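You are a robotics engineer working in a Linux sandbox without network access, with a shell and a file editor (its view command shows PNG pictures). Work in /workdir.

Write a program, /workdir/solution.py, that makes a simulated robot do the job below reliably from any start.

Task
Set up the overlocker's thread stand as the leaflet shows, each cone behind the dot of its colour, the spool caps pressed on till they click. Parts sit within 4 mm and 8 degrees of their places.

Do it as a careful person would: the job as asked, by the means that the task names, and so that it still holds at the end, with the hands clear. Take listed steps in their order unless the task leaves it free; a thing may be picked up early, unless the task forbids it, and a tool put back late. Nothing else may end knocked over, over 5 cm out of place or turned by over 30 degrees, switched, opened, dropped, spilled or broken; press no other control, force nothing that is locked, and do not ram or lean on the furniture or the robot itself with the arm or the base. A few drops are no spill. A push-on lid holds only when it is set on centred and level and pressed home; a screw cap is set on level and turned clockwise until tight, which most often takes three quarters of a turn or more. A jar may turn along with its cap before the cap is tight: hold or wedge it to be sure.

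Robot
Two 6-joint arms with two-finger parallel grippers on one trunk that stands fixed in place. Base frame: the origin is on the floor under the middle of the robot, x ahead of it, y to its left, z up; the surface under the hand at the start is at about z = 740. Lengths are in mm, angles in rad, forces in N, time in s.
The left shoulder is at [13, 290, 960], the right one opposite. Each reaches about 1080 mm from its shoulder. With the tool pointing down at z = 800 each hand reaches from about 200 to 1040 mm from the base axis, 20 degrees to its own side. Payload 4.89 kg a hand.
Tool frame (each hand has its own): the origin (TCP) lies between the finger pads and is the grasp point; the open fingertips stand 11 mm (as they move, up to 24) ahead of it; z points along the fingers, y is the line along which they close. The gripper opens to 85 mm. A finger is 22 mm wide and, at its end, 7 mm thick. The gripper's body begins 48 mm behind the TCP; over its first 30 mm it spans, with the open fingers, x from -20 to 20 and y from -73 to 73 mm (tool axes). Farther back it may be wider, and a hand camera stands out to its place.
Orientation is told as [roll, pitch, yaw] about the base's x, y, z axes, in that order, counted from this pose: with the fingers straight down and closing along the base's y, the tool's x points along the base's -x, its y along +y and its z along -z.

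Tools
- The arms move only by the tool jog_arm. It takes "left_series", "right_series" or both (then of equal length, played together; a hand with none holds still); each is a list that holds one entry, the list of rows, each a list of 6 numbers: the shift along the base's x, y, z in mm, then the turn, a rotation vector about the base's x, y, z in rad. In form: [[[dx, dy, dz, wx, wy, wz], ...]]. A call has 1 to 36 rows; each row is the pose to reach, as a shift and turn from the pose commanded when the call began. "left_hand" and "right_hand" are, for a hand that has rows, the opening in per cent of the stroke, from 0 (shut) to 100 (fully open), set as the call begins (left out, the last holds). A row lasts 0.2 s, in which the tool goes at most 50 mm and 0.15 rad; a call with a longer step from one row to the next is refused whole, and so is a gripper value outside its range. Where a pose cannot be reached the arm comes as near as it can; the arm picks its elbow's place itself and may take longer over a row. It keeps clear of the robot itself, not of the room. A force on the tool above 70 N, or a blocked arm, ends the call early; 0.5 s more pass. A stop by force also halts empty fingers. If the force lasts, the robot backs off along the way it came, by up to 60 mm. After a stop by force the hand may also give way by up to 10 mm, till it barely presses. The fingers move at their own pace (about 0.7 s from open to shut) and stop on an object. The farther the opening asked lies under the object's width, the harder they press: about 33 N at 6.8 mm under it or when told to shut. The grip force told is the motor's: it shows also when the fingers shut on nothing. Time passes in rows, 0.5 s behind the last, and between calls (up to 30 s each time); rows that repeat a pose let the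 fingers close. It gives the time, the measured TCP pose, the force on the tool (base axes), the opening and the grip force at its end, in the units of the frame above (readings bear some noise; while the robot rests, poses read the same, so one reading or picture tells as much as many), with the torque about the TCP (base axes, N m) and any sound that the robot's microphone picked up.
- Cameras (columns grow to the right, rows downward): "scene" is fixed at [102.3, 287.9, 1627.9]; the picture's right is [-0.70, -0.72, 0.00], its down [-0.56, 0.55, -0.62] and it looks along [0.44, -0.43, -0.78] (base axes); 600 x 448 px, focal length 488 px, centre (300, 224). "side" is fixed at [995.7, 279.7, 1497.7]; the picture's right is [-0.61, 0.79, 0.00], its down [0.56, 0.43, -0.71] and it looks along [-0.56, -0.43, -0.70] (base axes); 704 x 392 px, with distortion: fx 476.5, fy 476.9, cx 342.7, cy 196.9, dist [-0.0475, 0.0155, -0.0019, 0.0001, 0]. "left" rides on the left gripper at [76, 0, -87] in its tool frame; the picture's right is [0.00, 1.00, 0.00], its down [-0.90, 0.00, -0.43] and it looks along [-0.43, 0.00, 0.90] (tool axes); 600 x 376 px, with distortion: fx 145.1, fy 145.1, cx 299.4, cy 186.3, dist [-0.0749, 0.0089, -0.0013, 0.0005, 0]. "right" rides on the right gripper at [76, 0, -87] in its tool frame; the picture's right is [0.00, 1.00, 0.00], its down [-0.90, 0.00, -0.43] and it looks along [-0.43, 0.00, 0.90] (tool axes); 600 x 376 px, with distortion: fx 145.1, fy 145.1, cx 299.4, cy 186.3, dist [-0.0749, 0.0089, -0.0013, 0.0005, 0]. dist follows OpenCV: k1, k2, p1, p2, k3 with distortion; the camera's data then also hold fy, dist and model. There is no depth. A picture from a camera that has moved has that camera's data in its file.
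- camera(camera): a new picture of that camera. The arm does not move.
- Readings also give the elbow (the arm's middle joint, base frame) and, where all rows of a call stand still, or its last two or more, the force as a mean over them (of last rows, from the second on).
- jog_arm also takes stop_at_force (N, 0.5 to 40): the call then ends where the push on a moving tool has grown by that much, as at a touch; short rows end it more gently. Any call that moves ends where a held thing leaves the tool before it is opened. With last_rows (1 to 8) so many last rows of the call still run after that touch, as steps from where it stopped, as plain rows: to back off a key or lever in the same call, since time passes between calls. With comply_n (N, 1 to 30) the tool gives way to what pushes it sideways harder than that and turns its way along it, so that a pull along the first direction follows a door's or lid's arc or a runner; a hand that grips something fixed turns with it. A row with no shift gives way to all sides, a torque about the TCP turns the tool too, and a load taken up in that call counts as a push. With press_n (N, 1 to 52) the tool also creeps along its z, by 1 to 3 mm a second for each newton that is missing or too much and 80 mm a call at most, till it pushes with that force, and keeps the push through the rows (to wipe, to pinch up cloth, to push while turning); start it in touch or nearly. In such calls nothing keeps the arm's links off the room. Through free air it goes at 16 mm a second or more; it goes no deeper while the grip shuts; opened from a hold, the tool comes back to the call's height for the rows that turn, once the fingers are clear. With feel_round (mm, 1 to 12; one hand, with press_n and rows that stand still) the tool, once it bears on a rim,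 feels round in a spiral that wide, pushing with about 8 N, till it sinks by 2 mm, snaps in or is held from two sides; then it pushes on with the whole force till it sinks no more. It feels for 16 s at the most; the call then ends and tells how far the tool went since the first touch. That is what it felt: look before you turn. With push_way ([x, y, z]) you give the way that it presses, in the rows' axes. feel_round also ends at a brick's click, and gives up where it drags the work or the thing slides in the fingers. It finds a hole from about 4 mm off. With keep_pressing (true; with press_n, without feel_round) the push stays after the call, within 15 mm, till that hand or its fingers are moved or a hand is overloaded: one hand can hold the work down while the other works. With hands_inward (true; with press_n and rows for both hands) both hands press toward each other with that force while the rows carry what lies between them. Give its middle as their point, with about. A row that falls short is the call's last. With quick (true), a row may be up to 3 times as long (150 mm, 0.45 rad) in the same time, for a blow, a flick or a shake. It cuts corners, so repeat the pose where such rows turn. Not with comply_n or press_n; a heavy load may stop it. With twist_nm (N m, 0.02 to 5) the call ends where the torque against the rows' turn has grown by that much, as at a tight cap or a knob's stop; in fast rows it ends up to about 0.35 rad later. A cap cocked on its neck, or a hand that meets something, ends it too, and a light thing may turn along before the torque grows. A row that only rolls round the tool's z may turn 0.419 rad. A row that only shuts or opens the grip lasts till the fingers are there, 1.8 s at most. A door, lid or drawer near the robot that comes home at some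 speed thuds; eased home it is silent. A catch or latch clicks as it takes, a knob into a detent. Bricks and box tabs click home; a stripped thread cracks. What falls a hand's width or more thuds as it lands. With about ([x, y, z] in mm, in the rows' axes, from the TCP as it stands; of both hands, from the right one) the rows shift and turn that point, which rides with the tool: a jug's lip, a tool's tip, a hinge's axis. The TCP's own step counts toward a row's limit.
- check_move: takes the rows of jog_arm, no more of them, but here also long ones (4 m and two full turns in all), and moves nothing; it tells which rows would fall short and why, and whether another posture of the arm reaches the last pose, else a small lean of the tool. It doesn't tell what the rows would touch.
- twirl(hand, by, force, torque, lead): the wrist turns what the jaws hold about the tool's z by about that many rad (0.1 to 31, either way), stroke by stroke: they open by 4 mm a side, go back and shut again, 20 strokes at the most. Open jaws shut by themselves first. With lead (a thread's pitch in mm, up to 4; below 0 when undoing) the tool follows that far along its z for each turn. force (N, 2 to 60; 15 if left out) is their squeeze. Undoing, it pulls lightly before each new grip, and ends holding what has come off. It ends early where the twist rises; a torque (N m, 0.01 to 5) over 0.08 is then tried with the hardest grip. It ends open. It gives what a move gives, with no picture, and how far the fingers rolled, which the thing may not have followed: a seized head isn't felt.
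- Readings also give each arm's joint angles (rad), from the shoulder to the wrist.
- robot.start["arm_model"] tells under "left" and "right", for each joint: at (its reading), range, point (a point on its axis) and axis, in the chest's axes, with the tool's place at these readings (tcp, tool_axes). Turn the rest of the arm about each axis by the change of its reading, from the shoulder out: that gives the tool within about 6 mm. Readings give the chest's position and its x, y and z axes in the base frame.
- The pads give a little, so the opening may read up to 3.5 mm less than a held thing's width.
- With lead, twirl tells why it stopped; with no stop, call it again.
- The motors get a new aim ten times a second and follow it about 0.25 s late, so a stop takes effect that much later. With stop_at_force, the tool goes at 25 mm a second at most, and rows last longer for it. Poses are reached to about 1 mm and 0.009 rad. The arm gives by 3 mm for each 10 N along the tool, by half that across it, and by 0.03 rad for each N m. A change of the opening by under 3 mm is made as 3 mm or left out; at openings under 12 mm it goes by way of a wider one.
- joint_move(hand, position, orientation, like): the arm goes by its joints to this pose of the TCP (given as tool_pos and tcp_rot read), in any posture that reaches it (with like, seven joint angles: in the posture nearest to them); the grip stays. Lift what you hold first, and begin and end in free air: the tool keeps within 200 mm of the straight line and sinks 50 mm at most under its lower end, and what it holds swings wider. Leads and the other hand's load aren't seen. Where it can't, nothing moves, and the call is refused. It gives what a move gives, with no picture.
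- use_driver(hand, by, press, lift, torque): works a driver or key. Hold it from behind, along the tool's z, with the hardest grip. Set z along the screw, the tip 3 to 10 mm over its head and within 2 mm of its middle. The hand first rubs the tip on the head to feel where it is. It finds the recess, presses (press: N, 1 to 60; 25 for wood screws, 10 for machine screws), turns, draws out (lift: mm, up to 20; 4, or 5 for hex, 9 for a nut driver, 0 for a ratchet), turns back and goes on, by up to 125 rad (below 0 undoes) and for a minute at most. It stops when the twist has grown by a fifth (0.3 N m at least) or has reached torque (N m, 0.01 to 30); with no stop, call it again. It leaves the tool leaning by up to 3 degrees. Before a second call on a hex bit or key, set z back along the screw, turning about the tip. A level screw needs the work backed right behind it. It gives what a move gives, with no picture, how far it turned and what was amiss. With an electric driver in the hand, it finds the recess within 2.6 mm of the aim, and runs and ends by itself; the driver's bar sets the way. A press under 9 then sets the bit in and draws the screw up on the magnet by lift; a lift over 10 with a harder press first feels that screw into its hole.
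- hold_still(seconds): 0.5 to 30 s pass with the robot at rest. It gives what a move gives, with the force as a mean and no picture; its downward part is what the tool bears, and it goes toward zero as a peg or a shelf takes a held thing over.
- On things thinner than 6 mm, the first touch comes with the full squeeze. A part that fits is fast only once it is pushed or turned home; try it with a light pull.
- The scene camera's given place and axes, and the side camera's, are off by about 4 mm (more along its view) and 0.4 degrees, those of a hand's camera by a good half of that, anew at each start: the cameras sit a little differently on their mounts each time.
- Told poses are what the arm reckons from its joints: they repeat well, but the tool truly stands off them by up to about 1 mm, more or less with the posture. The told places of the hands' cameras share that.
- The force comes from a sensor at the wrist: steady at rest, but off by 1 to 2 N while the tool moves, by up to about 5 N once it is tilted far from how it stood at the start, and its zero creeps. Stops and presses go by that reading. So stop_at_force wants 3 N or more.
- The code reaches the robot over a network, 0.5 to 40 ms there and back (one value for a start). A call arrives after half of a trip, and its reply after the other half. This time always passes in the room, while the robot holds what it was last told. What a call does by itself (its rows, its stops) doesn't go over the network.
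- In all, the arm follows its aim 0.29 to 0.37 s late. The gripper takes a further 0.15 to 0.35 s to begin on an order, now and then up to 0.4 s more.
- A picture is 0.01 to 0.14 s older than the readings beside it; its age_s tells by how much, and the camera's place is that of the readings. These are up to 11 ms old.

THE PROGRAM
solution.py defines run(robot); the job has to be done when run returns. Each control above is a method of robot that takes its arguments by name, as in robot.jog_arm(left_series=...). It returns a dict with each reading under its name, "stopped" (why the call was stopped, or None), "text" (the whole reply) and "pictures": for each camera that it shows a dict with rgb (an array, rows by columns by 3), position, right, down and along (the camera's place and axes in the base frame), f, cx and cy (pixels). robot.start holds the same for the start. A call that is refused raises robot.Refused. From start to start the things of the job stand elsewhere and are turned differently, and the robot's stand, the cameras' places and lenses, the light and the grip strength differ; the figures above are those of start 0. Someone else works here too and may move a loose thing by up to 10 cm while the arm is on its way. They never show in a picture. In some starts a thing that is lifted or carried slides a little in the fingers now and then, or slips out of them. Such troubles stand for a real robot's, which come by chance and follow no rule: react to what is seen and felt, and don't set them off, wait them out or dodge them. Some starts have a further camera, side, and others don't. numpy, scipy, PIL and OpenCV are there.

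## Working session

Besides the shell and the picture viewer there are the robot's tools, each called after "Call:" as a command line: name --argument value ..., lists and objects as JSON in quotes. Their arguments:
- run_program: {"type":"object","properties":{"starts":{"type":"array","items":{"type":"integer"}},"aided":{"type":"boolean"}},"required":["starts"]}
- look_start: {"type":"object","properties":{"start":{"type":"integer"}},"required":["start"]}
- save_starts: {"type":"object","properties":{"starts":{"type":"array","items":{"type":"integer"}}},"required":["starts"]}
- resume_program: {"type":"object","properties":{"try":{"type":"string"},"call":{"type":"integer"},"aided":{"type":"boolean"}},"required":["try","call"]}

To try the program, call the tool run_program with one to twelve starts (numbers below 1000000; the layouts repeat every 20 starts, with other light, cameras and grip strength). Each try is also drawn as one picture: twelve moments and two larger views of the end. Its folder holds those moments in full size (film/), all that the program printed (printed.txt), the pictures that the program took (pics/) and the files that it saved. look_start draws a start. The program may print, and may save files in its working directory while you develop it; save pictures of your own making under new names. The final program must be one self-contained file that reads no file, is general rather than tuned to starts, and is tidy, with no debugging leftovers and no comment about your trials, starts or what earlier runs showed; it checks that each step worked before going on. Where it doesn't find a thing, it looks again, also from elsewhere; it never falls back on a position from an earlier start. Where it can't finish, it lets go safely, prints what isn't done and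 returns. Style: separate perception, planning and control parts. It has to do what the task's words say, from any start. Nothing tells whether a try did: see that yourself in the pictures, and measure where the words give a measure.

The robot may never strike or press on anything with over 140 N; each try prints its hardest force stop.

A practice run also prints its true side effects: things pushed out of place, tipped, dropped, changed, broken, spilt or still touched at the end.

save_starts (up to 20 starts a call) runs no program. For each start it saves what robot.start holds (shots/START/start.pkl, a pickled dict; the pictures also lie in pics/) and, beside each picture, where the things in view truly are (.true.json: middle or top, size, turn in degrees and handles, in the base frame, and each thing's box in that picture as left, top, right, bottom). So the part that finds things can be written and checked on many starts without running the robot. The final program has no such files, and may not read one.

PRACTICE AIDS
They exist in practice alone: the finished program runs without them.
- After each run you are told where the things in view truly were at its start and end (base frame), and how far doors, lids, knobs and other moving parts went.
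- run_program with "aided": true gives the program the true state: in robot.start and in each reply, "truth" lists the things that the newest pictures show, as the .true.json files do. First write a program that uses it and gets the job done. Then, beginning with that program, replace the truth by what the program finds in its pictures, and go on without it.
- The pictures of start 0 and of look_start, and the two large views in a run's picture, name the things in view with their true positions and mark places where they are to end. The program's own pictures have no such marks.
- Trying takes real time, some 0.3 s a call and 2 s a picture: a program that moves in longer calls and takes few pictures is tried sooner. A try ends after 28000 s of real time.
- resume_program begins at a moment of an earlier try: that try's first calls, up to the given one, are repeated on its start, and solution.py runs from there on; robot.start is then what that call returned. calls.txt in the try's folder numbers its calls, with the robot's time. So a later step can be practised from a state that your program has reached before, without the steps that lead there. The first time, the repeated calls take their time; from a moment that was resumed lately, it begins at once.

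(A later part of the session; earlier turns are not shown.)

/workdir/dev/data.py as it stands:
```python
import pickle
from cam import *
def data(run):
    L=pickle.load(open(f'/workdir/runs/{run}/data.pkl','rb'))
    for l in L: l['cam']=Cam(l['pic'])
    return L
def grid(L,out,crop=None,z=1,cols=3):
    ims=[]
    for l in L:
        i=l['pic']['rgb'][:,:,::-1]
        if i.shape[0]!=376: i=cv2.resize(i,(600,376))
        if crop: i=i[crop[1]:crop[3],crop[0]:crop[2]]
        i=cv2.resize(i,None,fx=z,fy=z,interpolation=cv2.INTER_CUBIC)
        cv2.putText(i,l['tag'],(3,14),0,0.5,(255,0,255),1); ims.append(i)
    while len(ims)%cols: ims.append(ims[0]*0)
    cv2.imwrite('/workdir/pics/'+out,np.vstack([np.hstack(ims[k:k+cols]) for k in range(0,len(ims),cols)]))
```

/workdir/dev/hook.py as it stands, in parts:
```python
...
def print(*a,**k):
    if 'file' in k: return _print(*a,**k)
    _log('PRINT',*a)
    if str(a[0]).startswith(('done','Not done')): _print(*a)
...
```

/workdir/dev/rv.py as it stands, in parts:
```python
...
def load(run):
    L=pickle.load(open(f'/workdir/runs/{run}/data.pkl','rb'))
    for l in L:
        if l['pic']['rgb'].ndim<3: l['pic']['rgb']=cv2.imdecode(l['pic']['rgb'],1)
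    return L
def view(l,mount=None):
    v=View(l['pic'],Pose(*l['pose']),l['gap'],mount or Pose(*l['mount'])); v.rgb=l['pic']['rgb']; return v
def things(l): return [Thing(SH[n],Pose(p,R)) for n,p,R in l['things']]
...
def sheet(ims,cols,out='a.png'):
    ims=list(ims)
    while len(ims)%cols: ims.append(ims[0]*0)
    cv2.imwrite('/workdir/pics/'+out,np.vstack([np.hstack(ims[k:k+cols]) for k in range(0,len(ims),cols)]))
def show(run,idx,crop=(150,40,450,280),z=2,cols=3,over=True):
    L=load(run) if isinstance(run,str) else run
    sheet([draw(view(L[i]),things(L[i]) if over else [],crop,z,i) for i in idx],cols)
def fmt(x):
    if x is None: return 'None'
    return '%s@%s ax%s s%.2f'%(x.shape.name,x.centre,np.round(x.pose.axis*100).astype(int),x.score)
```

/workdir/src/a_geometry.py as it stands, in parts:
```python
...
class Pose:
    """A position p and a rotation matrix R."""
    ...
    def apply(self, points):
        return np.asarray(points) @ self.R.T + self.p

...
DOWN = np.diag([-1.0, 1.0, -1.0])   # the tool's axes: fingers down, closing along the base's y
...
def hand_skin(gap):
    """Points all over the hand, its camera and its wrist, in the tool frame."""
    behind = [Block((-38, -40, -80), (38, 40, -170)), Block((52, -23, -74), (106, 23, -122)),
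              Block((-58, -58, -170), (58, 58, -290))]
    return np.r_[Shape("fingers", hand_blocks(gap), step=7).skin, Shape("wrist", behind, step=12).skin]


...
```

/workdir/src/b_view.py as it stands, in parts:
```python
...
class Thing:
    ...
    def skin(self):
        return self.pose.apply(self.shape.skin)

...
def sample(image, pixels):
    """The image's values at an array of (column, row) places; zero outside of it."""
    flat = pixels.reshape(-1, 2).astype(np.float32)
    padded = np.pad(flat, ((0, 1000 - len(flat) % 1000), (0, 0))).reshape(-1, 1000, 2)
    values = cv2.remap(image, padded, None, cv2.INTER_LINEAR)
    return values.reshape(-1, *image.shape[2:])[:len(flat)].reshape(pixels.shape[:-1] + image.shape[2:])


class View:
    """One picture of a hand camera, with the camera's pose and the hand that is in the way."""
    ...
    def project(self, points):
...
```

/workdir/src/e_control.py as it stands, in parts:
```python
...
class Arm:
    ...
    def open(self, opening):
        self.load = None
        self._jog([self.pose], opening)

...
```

```bash
cd /workdir && grep -h "slipped" runs/01[12]*/log.txt | grep PRINT; for r in 012_start0 012_start2; do awk '/ pick \[/{p=$0} /PRINT.*slipped/{print substr(p,1,150); print}' runs/$r/log.txt; done; grep -n -B6 "! .*slipped" runs/012_start0/log.txt runs/012_start2/log.txt | cut -c1-220 | head -40
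```

```text
545.1 PRINT spool cap at +32 mm along the base: the spool cap slipped out of the right hand
701.3 PRINT cone holder at +32 mm along the base: the cone holder slipped out of the right hand
541.7 pick [spool cap@[ 550.1 -400.1  760. ] ax[  0   0 100] s0.63 (err [  0.1 -60.1  -0. ] tilt 0), Plan lean 0.00 above True spot None, View] -> Non
545.1 PRINT spool cap at +32 mm along the base: the spool cap slipped out of the right hand
699.7 pick [cone holder@[ 501.9 -517.7  762.7] ax[  0   0 100] s0.67 (err [ -0.1   0.3 -13.3] tilt 0), Plan lean 0.00 above True spot None, View] -> N
701.3 PRINT cone holder at +32 mm along the base: the cone holder slipped out of the right hand
runs/012_start0/log.txt-483-538.5    pic 85
runs/012_start0/log.txt-484-538.5 measure [spool cap@[ 550.1 -400.1  760. ] ax[  0   0 100] s0.63 (err [  0.1 -60.1  -0. ] tilt 0), [View, View, View], 1.50] -> True cpu0.1
runs/012_start0/log.txt-485-540.5    jog r 1 [549.5, -399.7, 784.8] [-0.004, -0.005, 1.562] F [-0.1, -0.2, 0.7] gap 20.0 
runs/012_start0/log.txt-486-541.7    jog r 3 [549.6, -399.7, 800.2] [-0.004, -0.005, 1.562] F [0.1, -0.2, -0.4] gap 20.0 
runs/012_start0/log.txt-487-541.7 pick [spool cap@[ 550.1 -400.1  760. ] ax[  0   0 100] s0.63 (err [  0.1 -60.1  -0. ] tilt 0), Plan lean 0.00 above True spot None, View] -> None cpu0.3
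runs/012_start0/log.txt-488-545.1    jog r 27 [451.4, -225.0, 820.8] [0.002, 0.003, 1.562] F [0.4, -0.1, -0.2] gap 0.0 ['stopped in row 14 (right hand): the held thing left the tool; the commanded pose is now the measure
runs/012_start0/log.txt:489:545.1   ! attempt the spool cap slipped out of the right hand
--
runs/012_start2/log.txt-496-696.7    pic 113
runs/012_start2/log.txt-497-696.7 measure [cone holder@[ 501.9 -517.7  762.7] ax[  0   0 100] s0.67 (err [-0.1  0.3  0.7] tilt 0), [View, View, View], 1.50] -> True cpu0.1
runs/012_start2/log.txt-498-698.4    jog r 1 [501.9, -517.5, 780.7] [0.002, -0.002, 1.812] F [0.6, -0.1, -0.5] gap 20.4 
runs/012_start2/log.txt-499-699.7    jog r 3 [501.7, -517.6, 795.2] [0.002, -0.002, 1.812] F [0.8, 0.1, -1.1] gap 20.4 
runs/012_start2/log.txt-500-699.7 pick [cone holder@[ 501.9 -517.7  762.7] ax[  0   0 100] s0.67 (err [ -0.1   0.3 -13.3] tilt 0), Plan lean 0.00 above True spot None, View] -> None cpu0.3
runs/012_start2/log.txt-501-701.3    jog r 28 [463.8, -486.7, 816.2] [-0.002, 0.002, 1.812] F [1.0, 0.0, -0.5] gap 0.0 ['stopped in row 5 (right hand): the held thing left the tool; the commanded pose is now the measured
runs/012_start2/log.txt:502:701.3   ! attempt the cone holder slipped out of the right hand
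```

```bash
cd /workdir && cat > /tmp/t2.py <<'E'
exec(open('dev/rv.py').read())
from scipy.spatial import cKDTree
L=load('013_start4')
l=L[299]; T=things(l)
for t in T: print(fmt(t))
tool=Pose(*l['pose']); tool=Pose([426.2,171.1,779],tool.R)
S=hand_skin(60); P=tool.apply(S)
for t in T:
    d,i=cKDTree(t.skin()).query(P); k=d.argmin()
    if d[k]<30: print(t.shape.name,round(d[k],1),S[k],P[k])
print(P[:,2].min())
print([ (t['name'],t['centre'],t['tilt']) for t in l['truth']])
show(L,[298,299],crop=(0,0,600,376),z=1.5,cols=2)
E
python /tmp/t2.py
```

```text
base@[495.  -40.8 761.3] ax[  0   0 100] s0.00
spindle@[ 487.  -136.7  803.5] ax[  0   0 100] s0.00
spindle@[487.  -72.7 803.3] ax[  0   0 100] s0.00
spindle@[486.9  -8.7 803.2] ax[  0   0 100] s0.00
spindle@[486.9  55.3 803.1] ax[  0   0 100] s0.00
cone holder@[486.9  55.2 786.1] ax[  0   0 100] s0.00
cone holder@[487.  -72.8 786.3] ax[  0   0 100] s0.00
rack@[544.9 234.1 756.9] ax[  0   0 100] s0.00
blue cone@[329.6 251.4 782.1] ax[  0   0 100] s0.00
green cone@[463.8 249.5 781.9] ax[  0   0 100] s0.00
yellow cone@[344.7 169.3 782.3] ax[  0   0 100] s0.00
thread guide@[401.2 -36.7 759.2] ax[  0   0 100] s0.00
mast@[543.8 143.8 824. ] ax[  0   0 100] s0.00
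spool cap@[ 499.8 -240.6  760.5] ax[  0   0 100] s0.00
spool cap@[ 487.  -305.2  760.6] ax[  0   0 100] s0.00
spool cap@[ 559.4 -249.1  760.5] ax[  0   0 100] s0.00
spool cap@[ 559.3 -319.6  760.7] ax[  0   0 100] s0.00
red cone@[449.6 172.6 769.8] ax[-100   -5   -7] s0.00
blue cone 21.6 [-20.  -73.  -78.8] [359.  241.  829.4]
green cone 21.4 [ 11.  -44.   11.4] [439.9 215.8 776.8]
yellow cone 4.0 [-38.  -17.1 -80. ] [346.6 184.5 819.3]
red cone 10.1 [ 11.  -30.   18.4] [444.8 202.  771.2]
757.6060891046264
[('thread stand base', [495.0, -40.0, 761.0], 0), ('spindle', [487.0, -136.0, 803.0], 0), ('cone holder', [460.0, -97.0, 786.0], 120), ('overlocker cone', [345.0, 170.0, 782.0], 0), ('spindle', [487.0, -72.0, 803.0], 0), ('cone holder', [422.0, -78.0, 762.0], 0), ('overlocker cone', [464.0, 250.0, 782.0], 0), ('spindle', [487.0, -8.0, 803.0], 0), ('cone holder', [487.0, -71.0, 786.0], 0), ('overlocker cone', [449.0, 173.0, 769.0], 94), ('spindle', [487.0, 56.0, 803.0], 0), ('cone holder', [487.0, 55.0, 786.0], 0), ('overlocker cone', [330.0, 252.0, 782.0], 0), ('square mast', [545.0, 145.0, 824.0], 0), ('thread guide', [382.0, -33.0, 759.0], 0), ('spool cap', [500.0, -240.0, 760.0], 0)]
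```

View /workdir/pics/a.png

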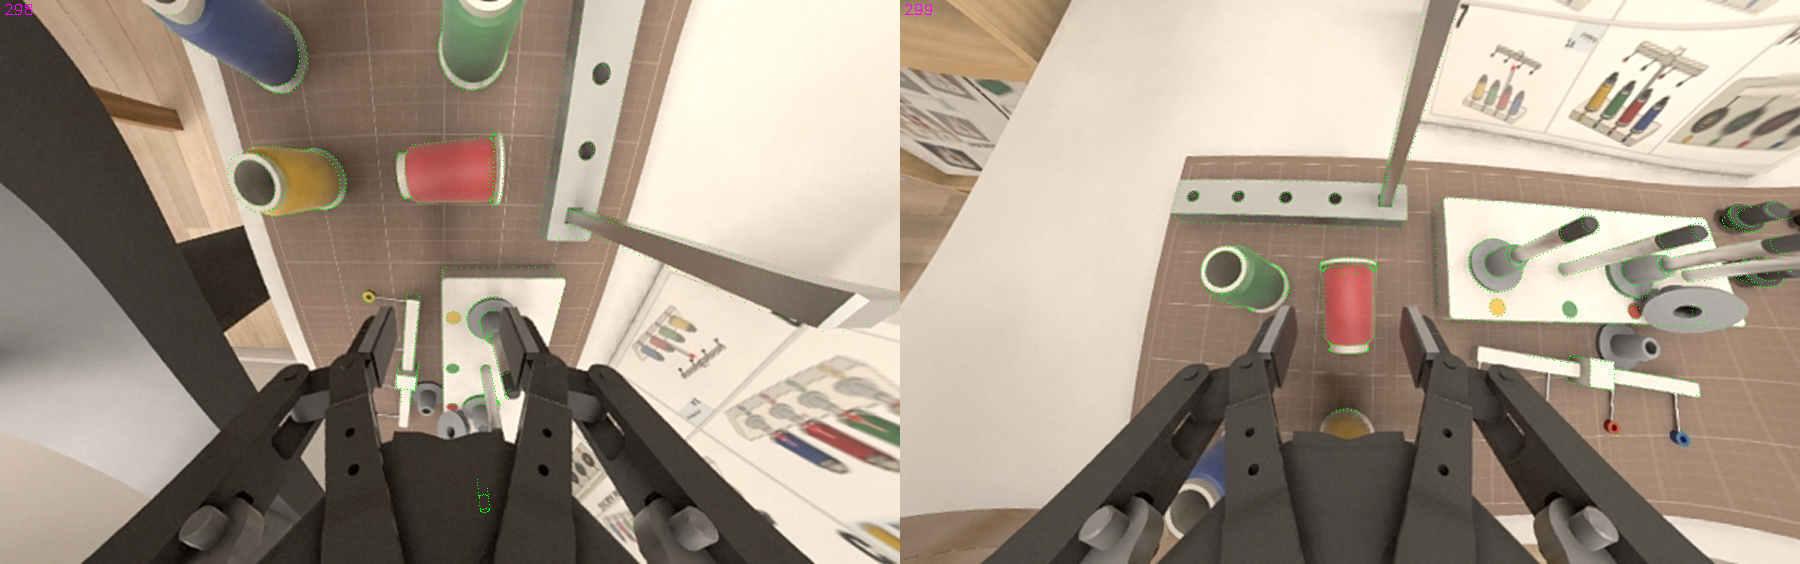

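```bash
cd /workdir && cat > /tmp/t3.py <<'E'
import json,glob,os
for s in range(20):
    seen={}
    for f in glob.glob(f'shots/{s}/pics/*.true.json'):
        d=json.load(open(f)); d=d if isinstance(d,list) else d.get('things',d)
        for t in d:
            if 'cone' in t['name'] or t['name'] in('spindle','spool cap'): continue
            seen[t['name']]=t
    print(s,[(n,t.get('centre') or t.get('top'),t.get('size'),t.get('yaw')) for n,t in seen.items() if n not in('square mast','thread guide')])
E
python /tmp/t3.py | cut -c1-420
```

```text
0 [('thread stand base', [545.0, -140.0, 761.0], [270.0, 104.0, 24.0], -90.0)]
1 [('thread stand base', [445.0, -90.0, 761.0], [270.0, 104.0, 24.0], -90.0)]
2 [('thread stand base', [434.0, -166.0, 761.0], [270.0, 104.0, 24.0], -76.0)]
3 [('thread stand base', [495.0, -40.0, 761.0], [270.0, 104.0, 24.0], -90.0)]
4 [('thread stand base', [495.0, -40.0, 761.0], [270.0, 104.0, 24.0], -90.0)]
5 [('thread stand base', [545.0, -40.0, 761.0], [270.0, 104.0, 24.0], -90.0)]
6 [('thread stand base', [745.0, 10.0, 761.0], [270.0, 104.0, 24.0], -90.0)]
7 [('thread stand base', [645.0, 10.0, 761.0], [270.0, 104.0, 24.0], -90.0)]
8 [('thread stand base', [495.0, -90.0, 761.0], [270.0, 104.0, 24.0], -90.0)]
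9 [('thread stand base', [444.0, 52.0, 761.0], [270.0, 104.0, 24.0], -90.0)]
10 [('thread stand base', [445.0, 10.0, 761.0], [270.0, 104.0, 24.0], -90.0)]
11 [('thread stand base', [545.0, -40.0, 761.0], [270.0, 104.0, 24.0], -90.0)]
12 [('thread stand base', [495.0, -90.0, 761.0], [270.0, 104.0, 24.0], -90.0)]
13 [('thread stand base', [495.0, -90.0, 761.0], [270.0, 104.0, 24.0], -90.0)]
14 [('thread stand base', [570.0, -60.0, 761.0], [270.0, 104.0, 24.0], -88.0)]
15 [('thread stand base', [545.0, 60.0, 761.0], [270.0, 104.0, 24.0], -90.0)]
16 [('thread stand base', [545.0, 10.0, 761.0], [270.0, 104.0, 24.0], -90.0)]
17 [('thread stand base', [695.0, -40.0, 761.0], [270.0, 104.0, 24.0], -90.0)]
18 [('thread stand base', [545.0, -90.0, 761.0], [270.0, 104.0, 24.0], -90.0)]
19 [('thread stand base', [795.0, -40.0, 761.0], [270.0, 104.0, 24.0], -90.0)]
```

```bash
cd /workdir && grep -l -i "board" runs/*/printed.txt runs/*/*.txt 2>/dev/null | head -3; cat > /tmp/t3.py <<'E'
exec(open('dev/rv.py').read())
import json
seen={}
for r in ('013_start4','013_start3','012_start0','012_start2'):
  for l in load(r):
    for t in l['truth'] or []:
        seen.setdefault((r,t['name']),t)
for k,t in seen.items():
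    if 'cone' not in k[1] and k[1] not in ('spindle','spool cap','square mast','thread guide'): print(k,t)
E
python /tmp/t3.py; cat dev/ortho.py | head -40; sed -n 1,60p dev/ov.py
```

```text
('013_start4', 'thread stand base') {'name': 'thread stand base', 'centre': [495.0, -40.0, 761.0], 'size': [270.0, 104.0, 24.0], 'yaw': -90.0, 'tilt': 0, 'foot_top_z': [749.0, 773.0]}
('013_start3', 'thread stand base') {'name': 'thread stand base', 'centre': [495.0, -40.0, 761.0], 'size': [270.0, 104.0, 24.0], 'yaw': -90.0, 'tilt': 0, 'foot_top_z': [749.0, 773.0]}
('012_start0', 'thread stand base') {'name': 'thread stand base', 'centre': [545.0, -140.0, 761.0], 'size': [270.0, 104.0, 24.0], 'yaw': -90.0, 'tilt': 0, 'foot_top_z': [749.0, 773.0]}
('012_start2', 'thread stand base') {'name': 'thread stand base', 'centre': [434.0, -166.0, 761.0], 'size': [270.0, 104.0, 24.0], 'yaw': -76.0, 'tilt': 0, 'foot_top_z': [749.0, 773.0]}
from cam import *
def ortho(f,cx,cy,z,w,h,res=0.25,grid=10):
    c=load(f) if isinstance(f,str) else f
    # rows: +x down; cols: +y right
    o=np.array([cx-h/2,cy-w/2,z]); im=plane(c,o,[0,1,0],[1,0,0],w,h,res)[:,:,::-1].copy()
    im=np.clip((im/255.)**0.7*255,0,255).astype(np.uint8)
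    for k in range(-30,31):
        x=int((h/2+k*grid)/res); y=int((w/2+k*grid)/res)
        col=(255,0,255) if k else (0,255,0)
        if 0<=x<im.shape[0]: im[x,::6]=col
        if 0<=y<im.shape[1]: im[::6,y]=col
    return im
import sys; sys.path.insert(0,'/workdir/dev')
from data import *
exec(open('/workdir/src/a_geometry.py').read()); exec(open('/workdir/src/b_view.py').read().replace('[10, 10, 10, 0.004','[10, 10, 0.2, 0.004'))
def shape_of(t,v=None):
    return {'thread stand base':BASE,'spindle':SPINDLE,'cone holder':HOLDER,'overlocker cone':CONES['red'],'spool cap':CAP,'square mast':MAST,'thread guide':GUIDE}.get(t['name'])
def thing_of(t):
    s=shape_of(t)
    if s is None: return None
    R=turn(Z*np.radians(t['yaw']+90)); p=np.array(t['centre'],float)-s.middle
    if s is GUIDE: p+=R@X*19
    return Thing(s,Pose(p,R))
def view_of(l,mount=Pose()):
    v=View(l['pic'],Pose(*l['pose']),l['gap'],mount); v.rgb=l['pic']['rgb']; return v
def draw(v,things,crop,z,hand=False):
    x0,y0,x1,y1=crop
    im=cv2.resize((255*(v.rgb[y0:y1,x0:x1,::-1]/255)**.7).astype(np.uint8),None,fx=z,fy=z,interpolation=cv2.INTER_CUBIC)
    f=lambda uv: ((uv-[x0,y0]+.5)*z-.5)
    for t in things:
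        P,N=v.outline(t,[o for o in things if o is not t])
        for q in f(v.project(P)):
            if np.abs(q).max()<5000: cv2.circle(im,(int(round(q[0])),int(round(q[1]))),1,(0,255,0),-1)
    if hand:
        for b in v.hand:
            for q in f(v.project(v.tool.apply(Block(b.low,b.high,step=1).creases[0]))):
                if np.abs(q).max()<5000: cv2.circle(im,(int(round(q[0])),int(round(q[1]))),0,(255,0,255),-1)
    return im
def sheet(ims,cols,out='a.png'):
    ims=list(ims)
    while len(ims)%cols: ims.append(ims[0]*0)
    cv2.imwrite('/workdir/pics/'+out,np.vstack([np.hstack(ims[k:k+cols]) for k in range(0,len(ims),cols)]))

import glob,os,time
np.set_printoptions(precision=2,suppress=True,linewidth=200)
RUNS=[os.path.basename(r) for r in sorted(glob.glob('/workdir/runs/00[89]*'))]
def calib(L,h):
    V=[view_of(l) for l in L if l['h']==h and l['tag'].startswith('base')]
    b=thing_of([t for t in L[1]['truth'] if t['name']=='thread stand base'][0])
    f,m=calibrate(b,V); return b,f,m,V

def mount_of(r,h):
    M=pickle.load(open('/workdir/dev/mounts.pkl','rb')); return Pose(*M[r,h])
def colour_cone(t,v):
    return max((Thing(CONES[c],t.pose) for c in COLOURS),key=lambda x:rate(x,[v])[0])
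def nearest_truth(l,name):
    T=[t for t in l['truth'] if t['name']==name]
    return min(T,key=lambda t:np.linalg.norm(np.array(t['centre'][:2])-l['pose'][0][:2])) if T else None
```

```bash
cd /workdir && cat >> dev/rv.py <<'E'
def ortho(v,x0,x1,y0,y1,z,res=1.0):
    xs=np.arange(x0,x1,res); ys=np.arange(y0,y1,res)
    P=np.stack(np.meshgrid(xs,ys,[z],indexing='ij'),-1)[:,:,0]
    im=sample(np.ascontiguousarray(v.rgb[:,:,::-1]),v.project(P)); im=(255*(im/255.)**.7).astype(np.uint8)
    for x in range(int(np.ceil(x0/100))*100,int(x1),100): im[int((x-x0)/res),::5]=(255,0,255); cv2.putText(im,str(x),(0,int((x-x0)/res)),0,.35,(0,0,255))
    for y in range(int(np.ceil(y0/100))*100,int(y1),100): im[::5,int((y-y0)/res)]=(255,0,255); cv2.putText(im,str(y),(int((y-y0)/res),10),0,.35,(0,0,255))
    return im
E
cat > /tmp/t3.py <<'E'
exec(open('dev/rv.py').read())
ims=[]
for r,(x,y) in (('013_start4',(495,-40)),('012_start0',(545,-140)),('012_start2',(434,-166))):
    L=load(r)
    for i in (1,0): ims.append(ortho(view(L[i]),x-300,x+250,y-600,y+600,749,1.5))
sheet(ims,2)
E
python /tmp/t3.py
```

```text
(no output)
```

View /workdir/pics/a.png

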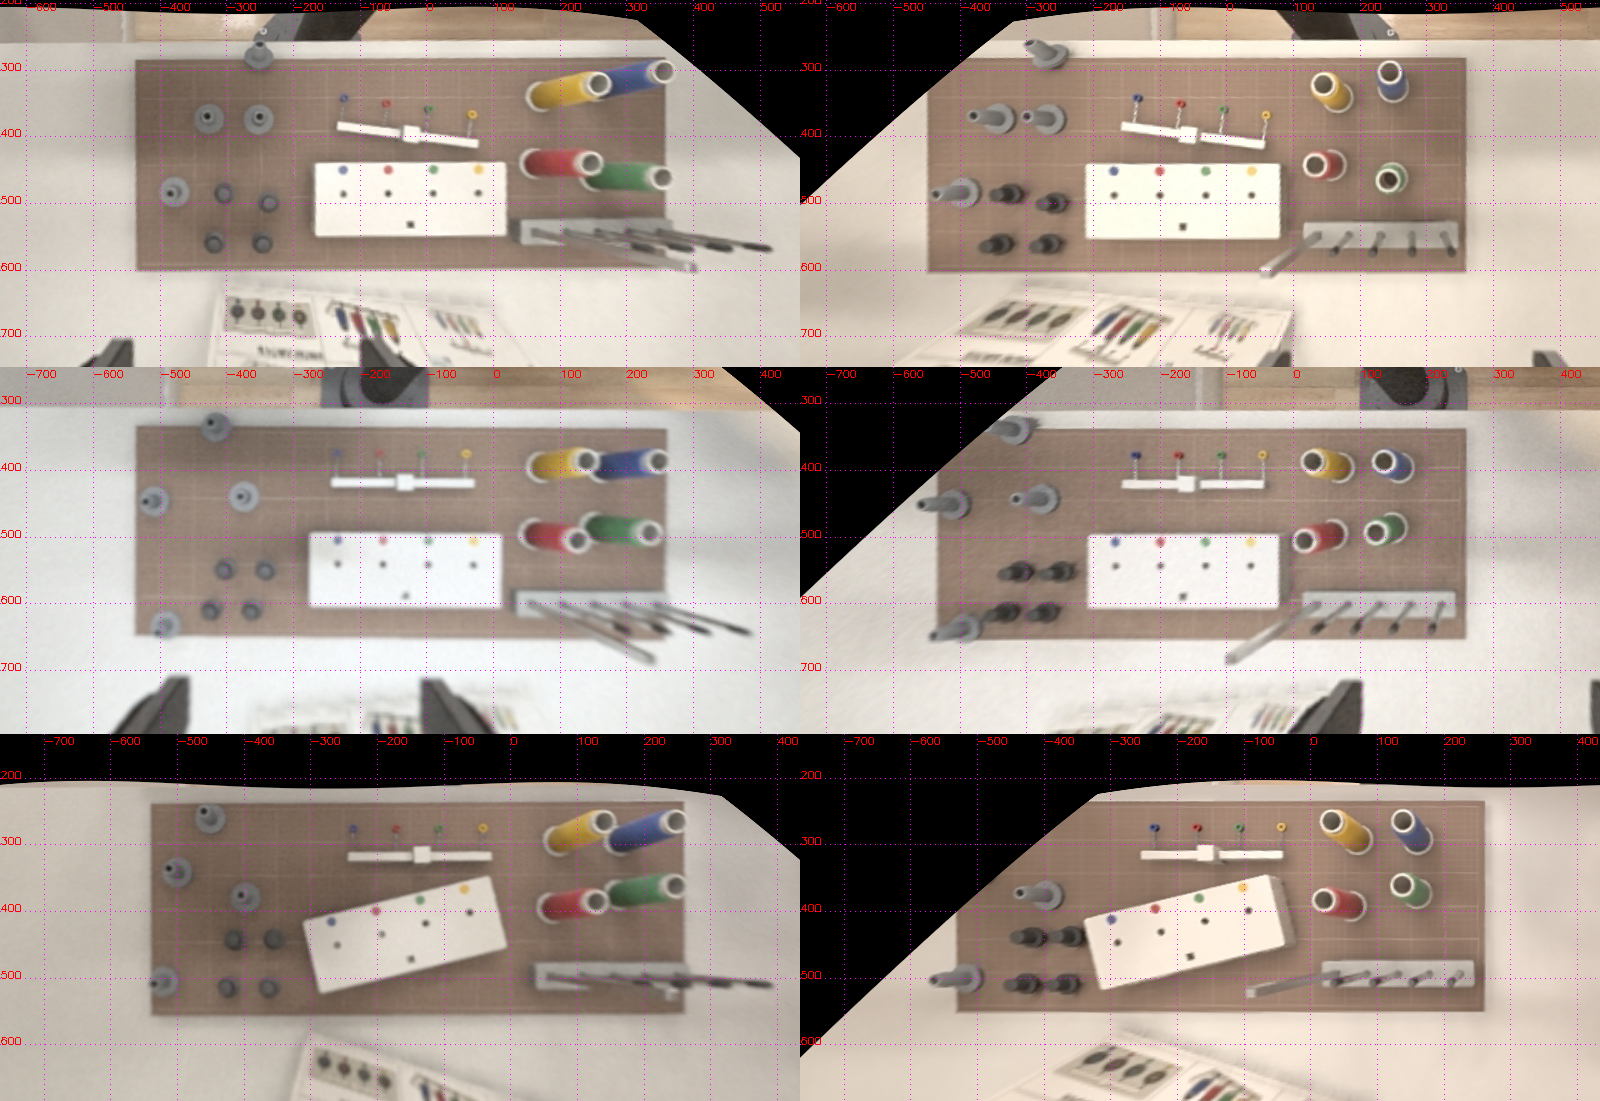

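```bash
cd /workdir && cat > /tmp/t4.py <<'E'
exec(open('dev/rv.py').read())
import json
for s in range(20):
    st=pickle.load(open(f'shots/{s}/start.pkl','rb'))
    b=None
    for f in glob.glob(f'shots/{s}/pics/*.true.json'):
        d=json.load(open(f)); d=d if isinstance(d,list) else d.get('things',d)
        for t in d:
            if t['name']=='thread stand base': b=t['centre']
    out=[]
    for h in ('left','right'):
        R=Rotation.from_euler('xyz',st[h+'_tcp_rot']).as_matrix()@DOWN
        v=View(st['pictures'][h],Pose(st[h+'_tool_pos'],R),85)
        g=np.array([(b[0]-50+x,b[1]+y,749) for x in range(-130,131,10) for y in range(-350,351,10)])
        px=v.project(g); ok=sample(v.clear,px)>.9
        if ok.sum()<50: continue
        sm=cv2.GaussianBlur(v.image,(0,0),.8); lg=np.log(sm+.03)
        F=sample(np.dstack([sm.mean(2),lg[...,0]-lg[...,1],lg[...,2]-lg[...,1]]),px[ok])
        F=F[(F[:,1]>.08)&(F[:,2]>-.3)]
        if len(F): out.append('%s %.2f %s'%(h[0],len(F)/ok.sum(),np.round(100*np.percentile(F,[10,50,90],axis=0).T).astype(int).tolist()))
    print(s,out)
E
python /tmp/t4.py
```

```text
0 ['l 0.69 [[35, 47, 55], [14, 17, 19], [-13, -11, -8]]', 'r 0.67 [[38, 49, 56], [14, 17, 18], [-12, -10, -7]]']
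1 ['l 0.69 [[40, 49, 54], [13, 17, 18], [-10, -9, -6]]', 'r 0.68 [[38, 49, 53], [15, 17, 18], [-11, -10, -7]]']
2 ['l 0.70 [[36, 44, 53], [15, 18, 19], [-13, -12, -9]]', 'r 0.69 [[36, 44, 53], [15, 18, 19], [-12, -10, -7]]']
3 ['l 0.64 [[36, 45, 51], [13, 17, 19], [-12, -10, -7]]', 'r 0.66 [[39, 51, 57], [14, 17, 18], [-11, -10, -7]]']
4 ['l 0.68 [[39, 51, 59], [14, 17, 18], [-12, -11, -9]]', 'r 0.57 [[39, 49, 53], [14, 17, 19], [-12, -11, -8]]']
5 ['l 0.70 [[37, 48, 56], [14, 18, 19], [-13, -12, -9]]', 'r 0.59 [[34, 43, 50], [16, 18, 20], [-13, -11, -8]]']
6 ['l 0.64 [[38, 45, 50], [14, 17, 18], [-11, -10, -6]]', 'r 0.65 [[41, 47, 52], [13, 17, 19], [-12, -11, -6]]']
7 ['l 0.67 [[41, 48, 53], [13, 17, 19], [-13, -11, -8]]', 'r 0.65 [[42, 49, 53], [14, 17, 19], [-12, -11, -8]]']
8 ['l 0.70 [[32, 39, 47], [15, 18, 20], [-13, -12, -9]]', 'r 0.65 [[33, 41, 50], [16, 18, 20], [-14, -13, -10]]']
9 ['l 0.53 [[35, 45, 52], [12, 17, 18], [-11, -10, -8]]', 'r 0.67 [[39, 48, 56], [15, 18, 19], [-11, -10, -7]]']
10 ['l 0.52 [[37, 45, 51], [12, 17, 18], [-12, -11, -9]]', 'r 0.64 [[43, 50, 57], [14, 17, 17], [-11, -10, -7]]']
11 ['l 0.70 [[33, 44, 51], [13, 18, 19], [-12, -11, -7]]', 'r 0.66 [[32, 42, 49], [15, 19, 20], [-14, -12, -8]]']
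12 ['l 0.70 [[36, 49, 57], [15, 18, 19], [-12, -11, -9]]', 'r 0.67 [[38, 48, 57], [16, 18, 19], [-12, -11, -8]]']
13 ['l 0.70 [[34, 47, 54], [13, 17, 19], [-12, -10, -7]]', 'r 0.68 [[34, 49, 55], [14, 16, 18], [-11, -10, -7]]']
14 ['l 0.71 [[40, 46, 55], [14, 18, 19], [-12, -10, -8]]', 'r 0.70 [[43, 49, 58], [15, 18, 19], [-12, -11, -7]]']
15 ['l 0.70 [[35, 43, 50], [13, 17, 18], [-12, -11, -8]]', 'r 0.66 [[36, 45, 53], [14, 17, 19], [-13, -11, -8]]']
16 ['l 0.70 [[38, 46, 53], [14, 17, 18], [-12, -11, -9]]', 'r 0.67 [[39, 47, 53], [14, 18, 19], [-12, -11, -7]]']
17 ['l 0.69 [[36, 45, 53], [13, 17, 19], [-14, -12, -8]]', 'r 0.66 [[39, 48, 55], [14, 17, 18], [-11, -10, -7]]']
18 ['l 0.70 [[31, 44, 51], [15, 19, 20], [-14, -12, -10]]', 'r 0.67 [[36, 46, 54], [15, 19, 21], [-13, -12, -7]]']
19 ['l 0.74 [[48, 54, 59], [13, 17, 19], [-12, -11, -7]]', 'r 0.63 [[52, 58, 62], [14, 16, 18], [-11, -10, -7]]']
```

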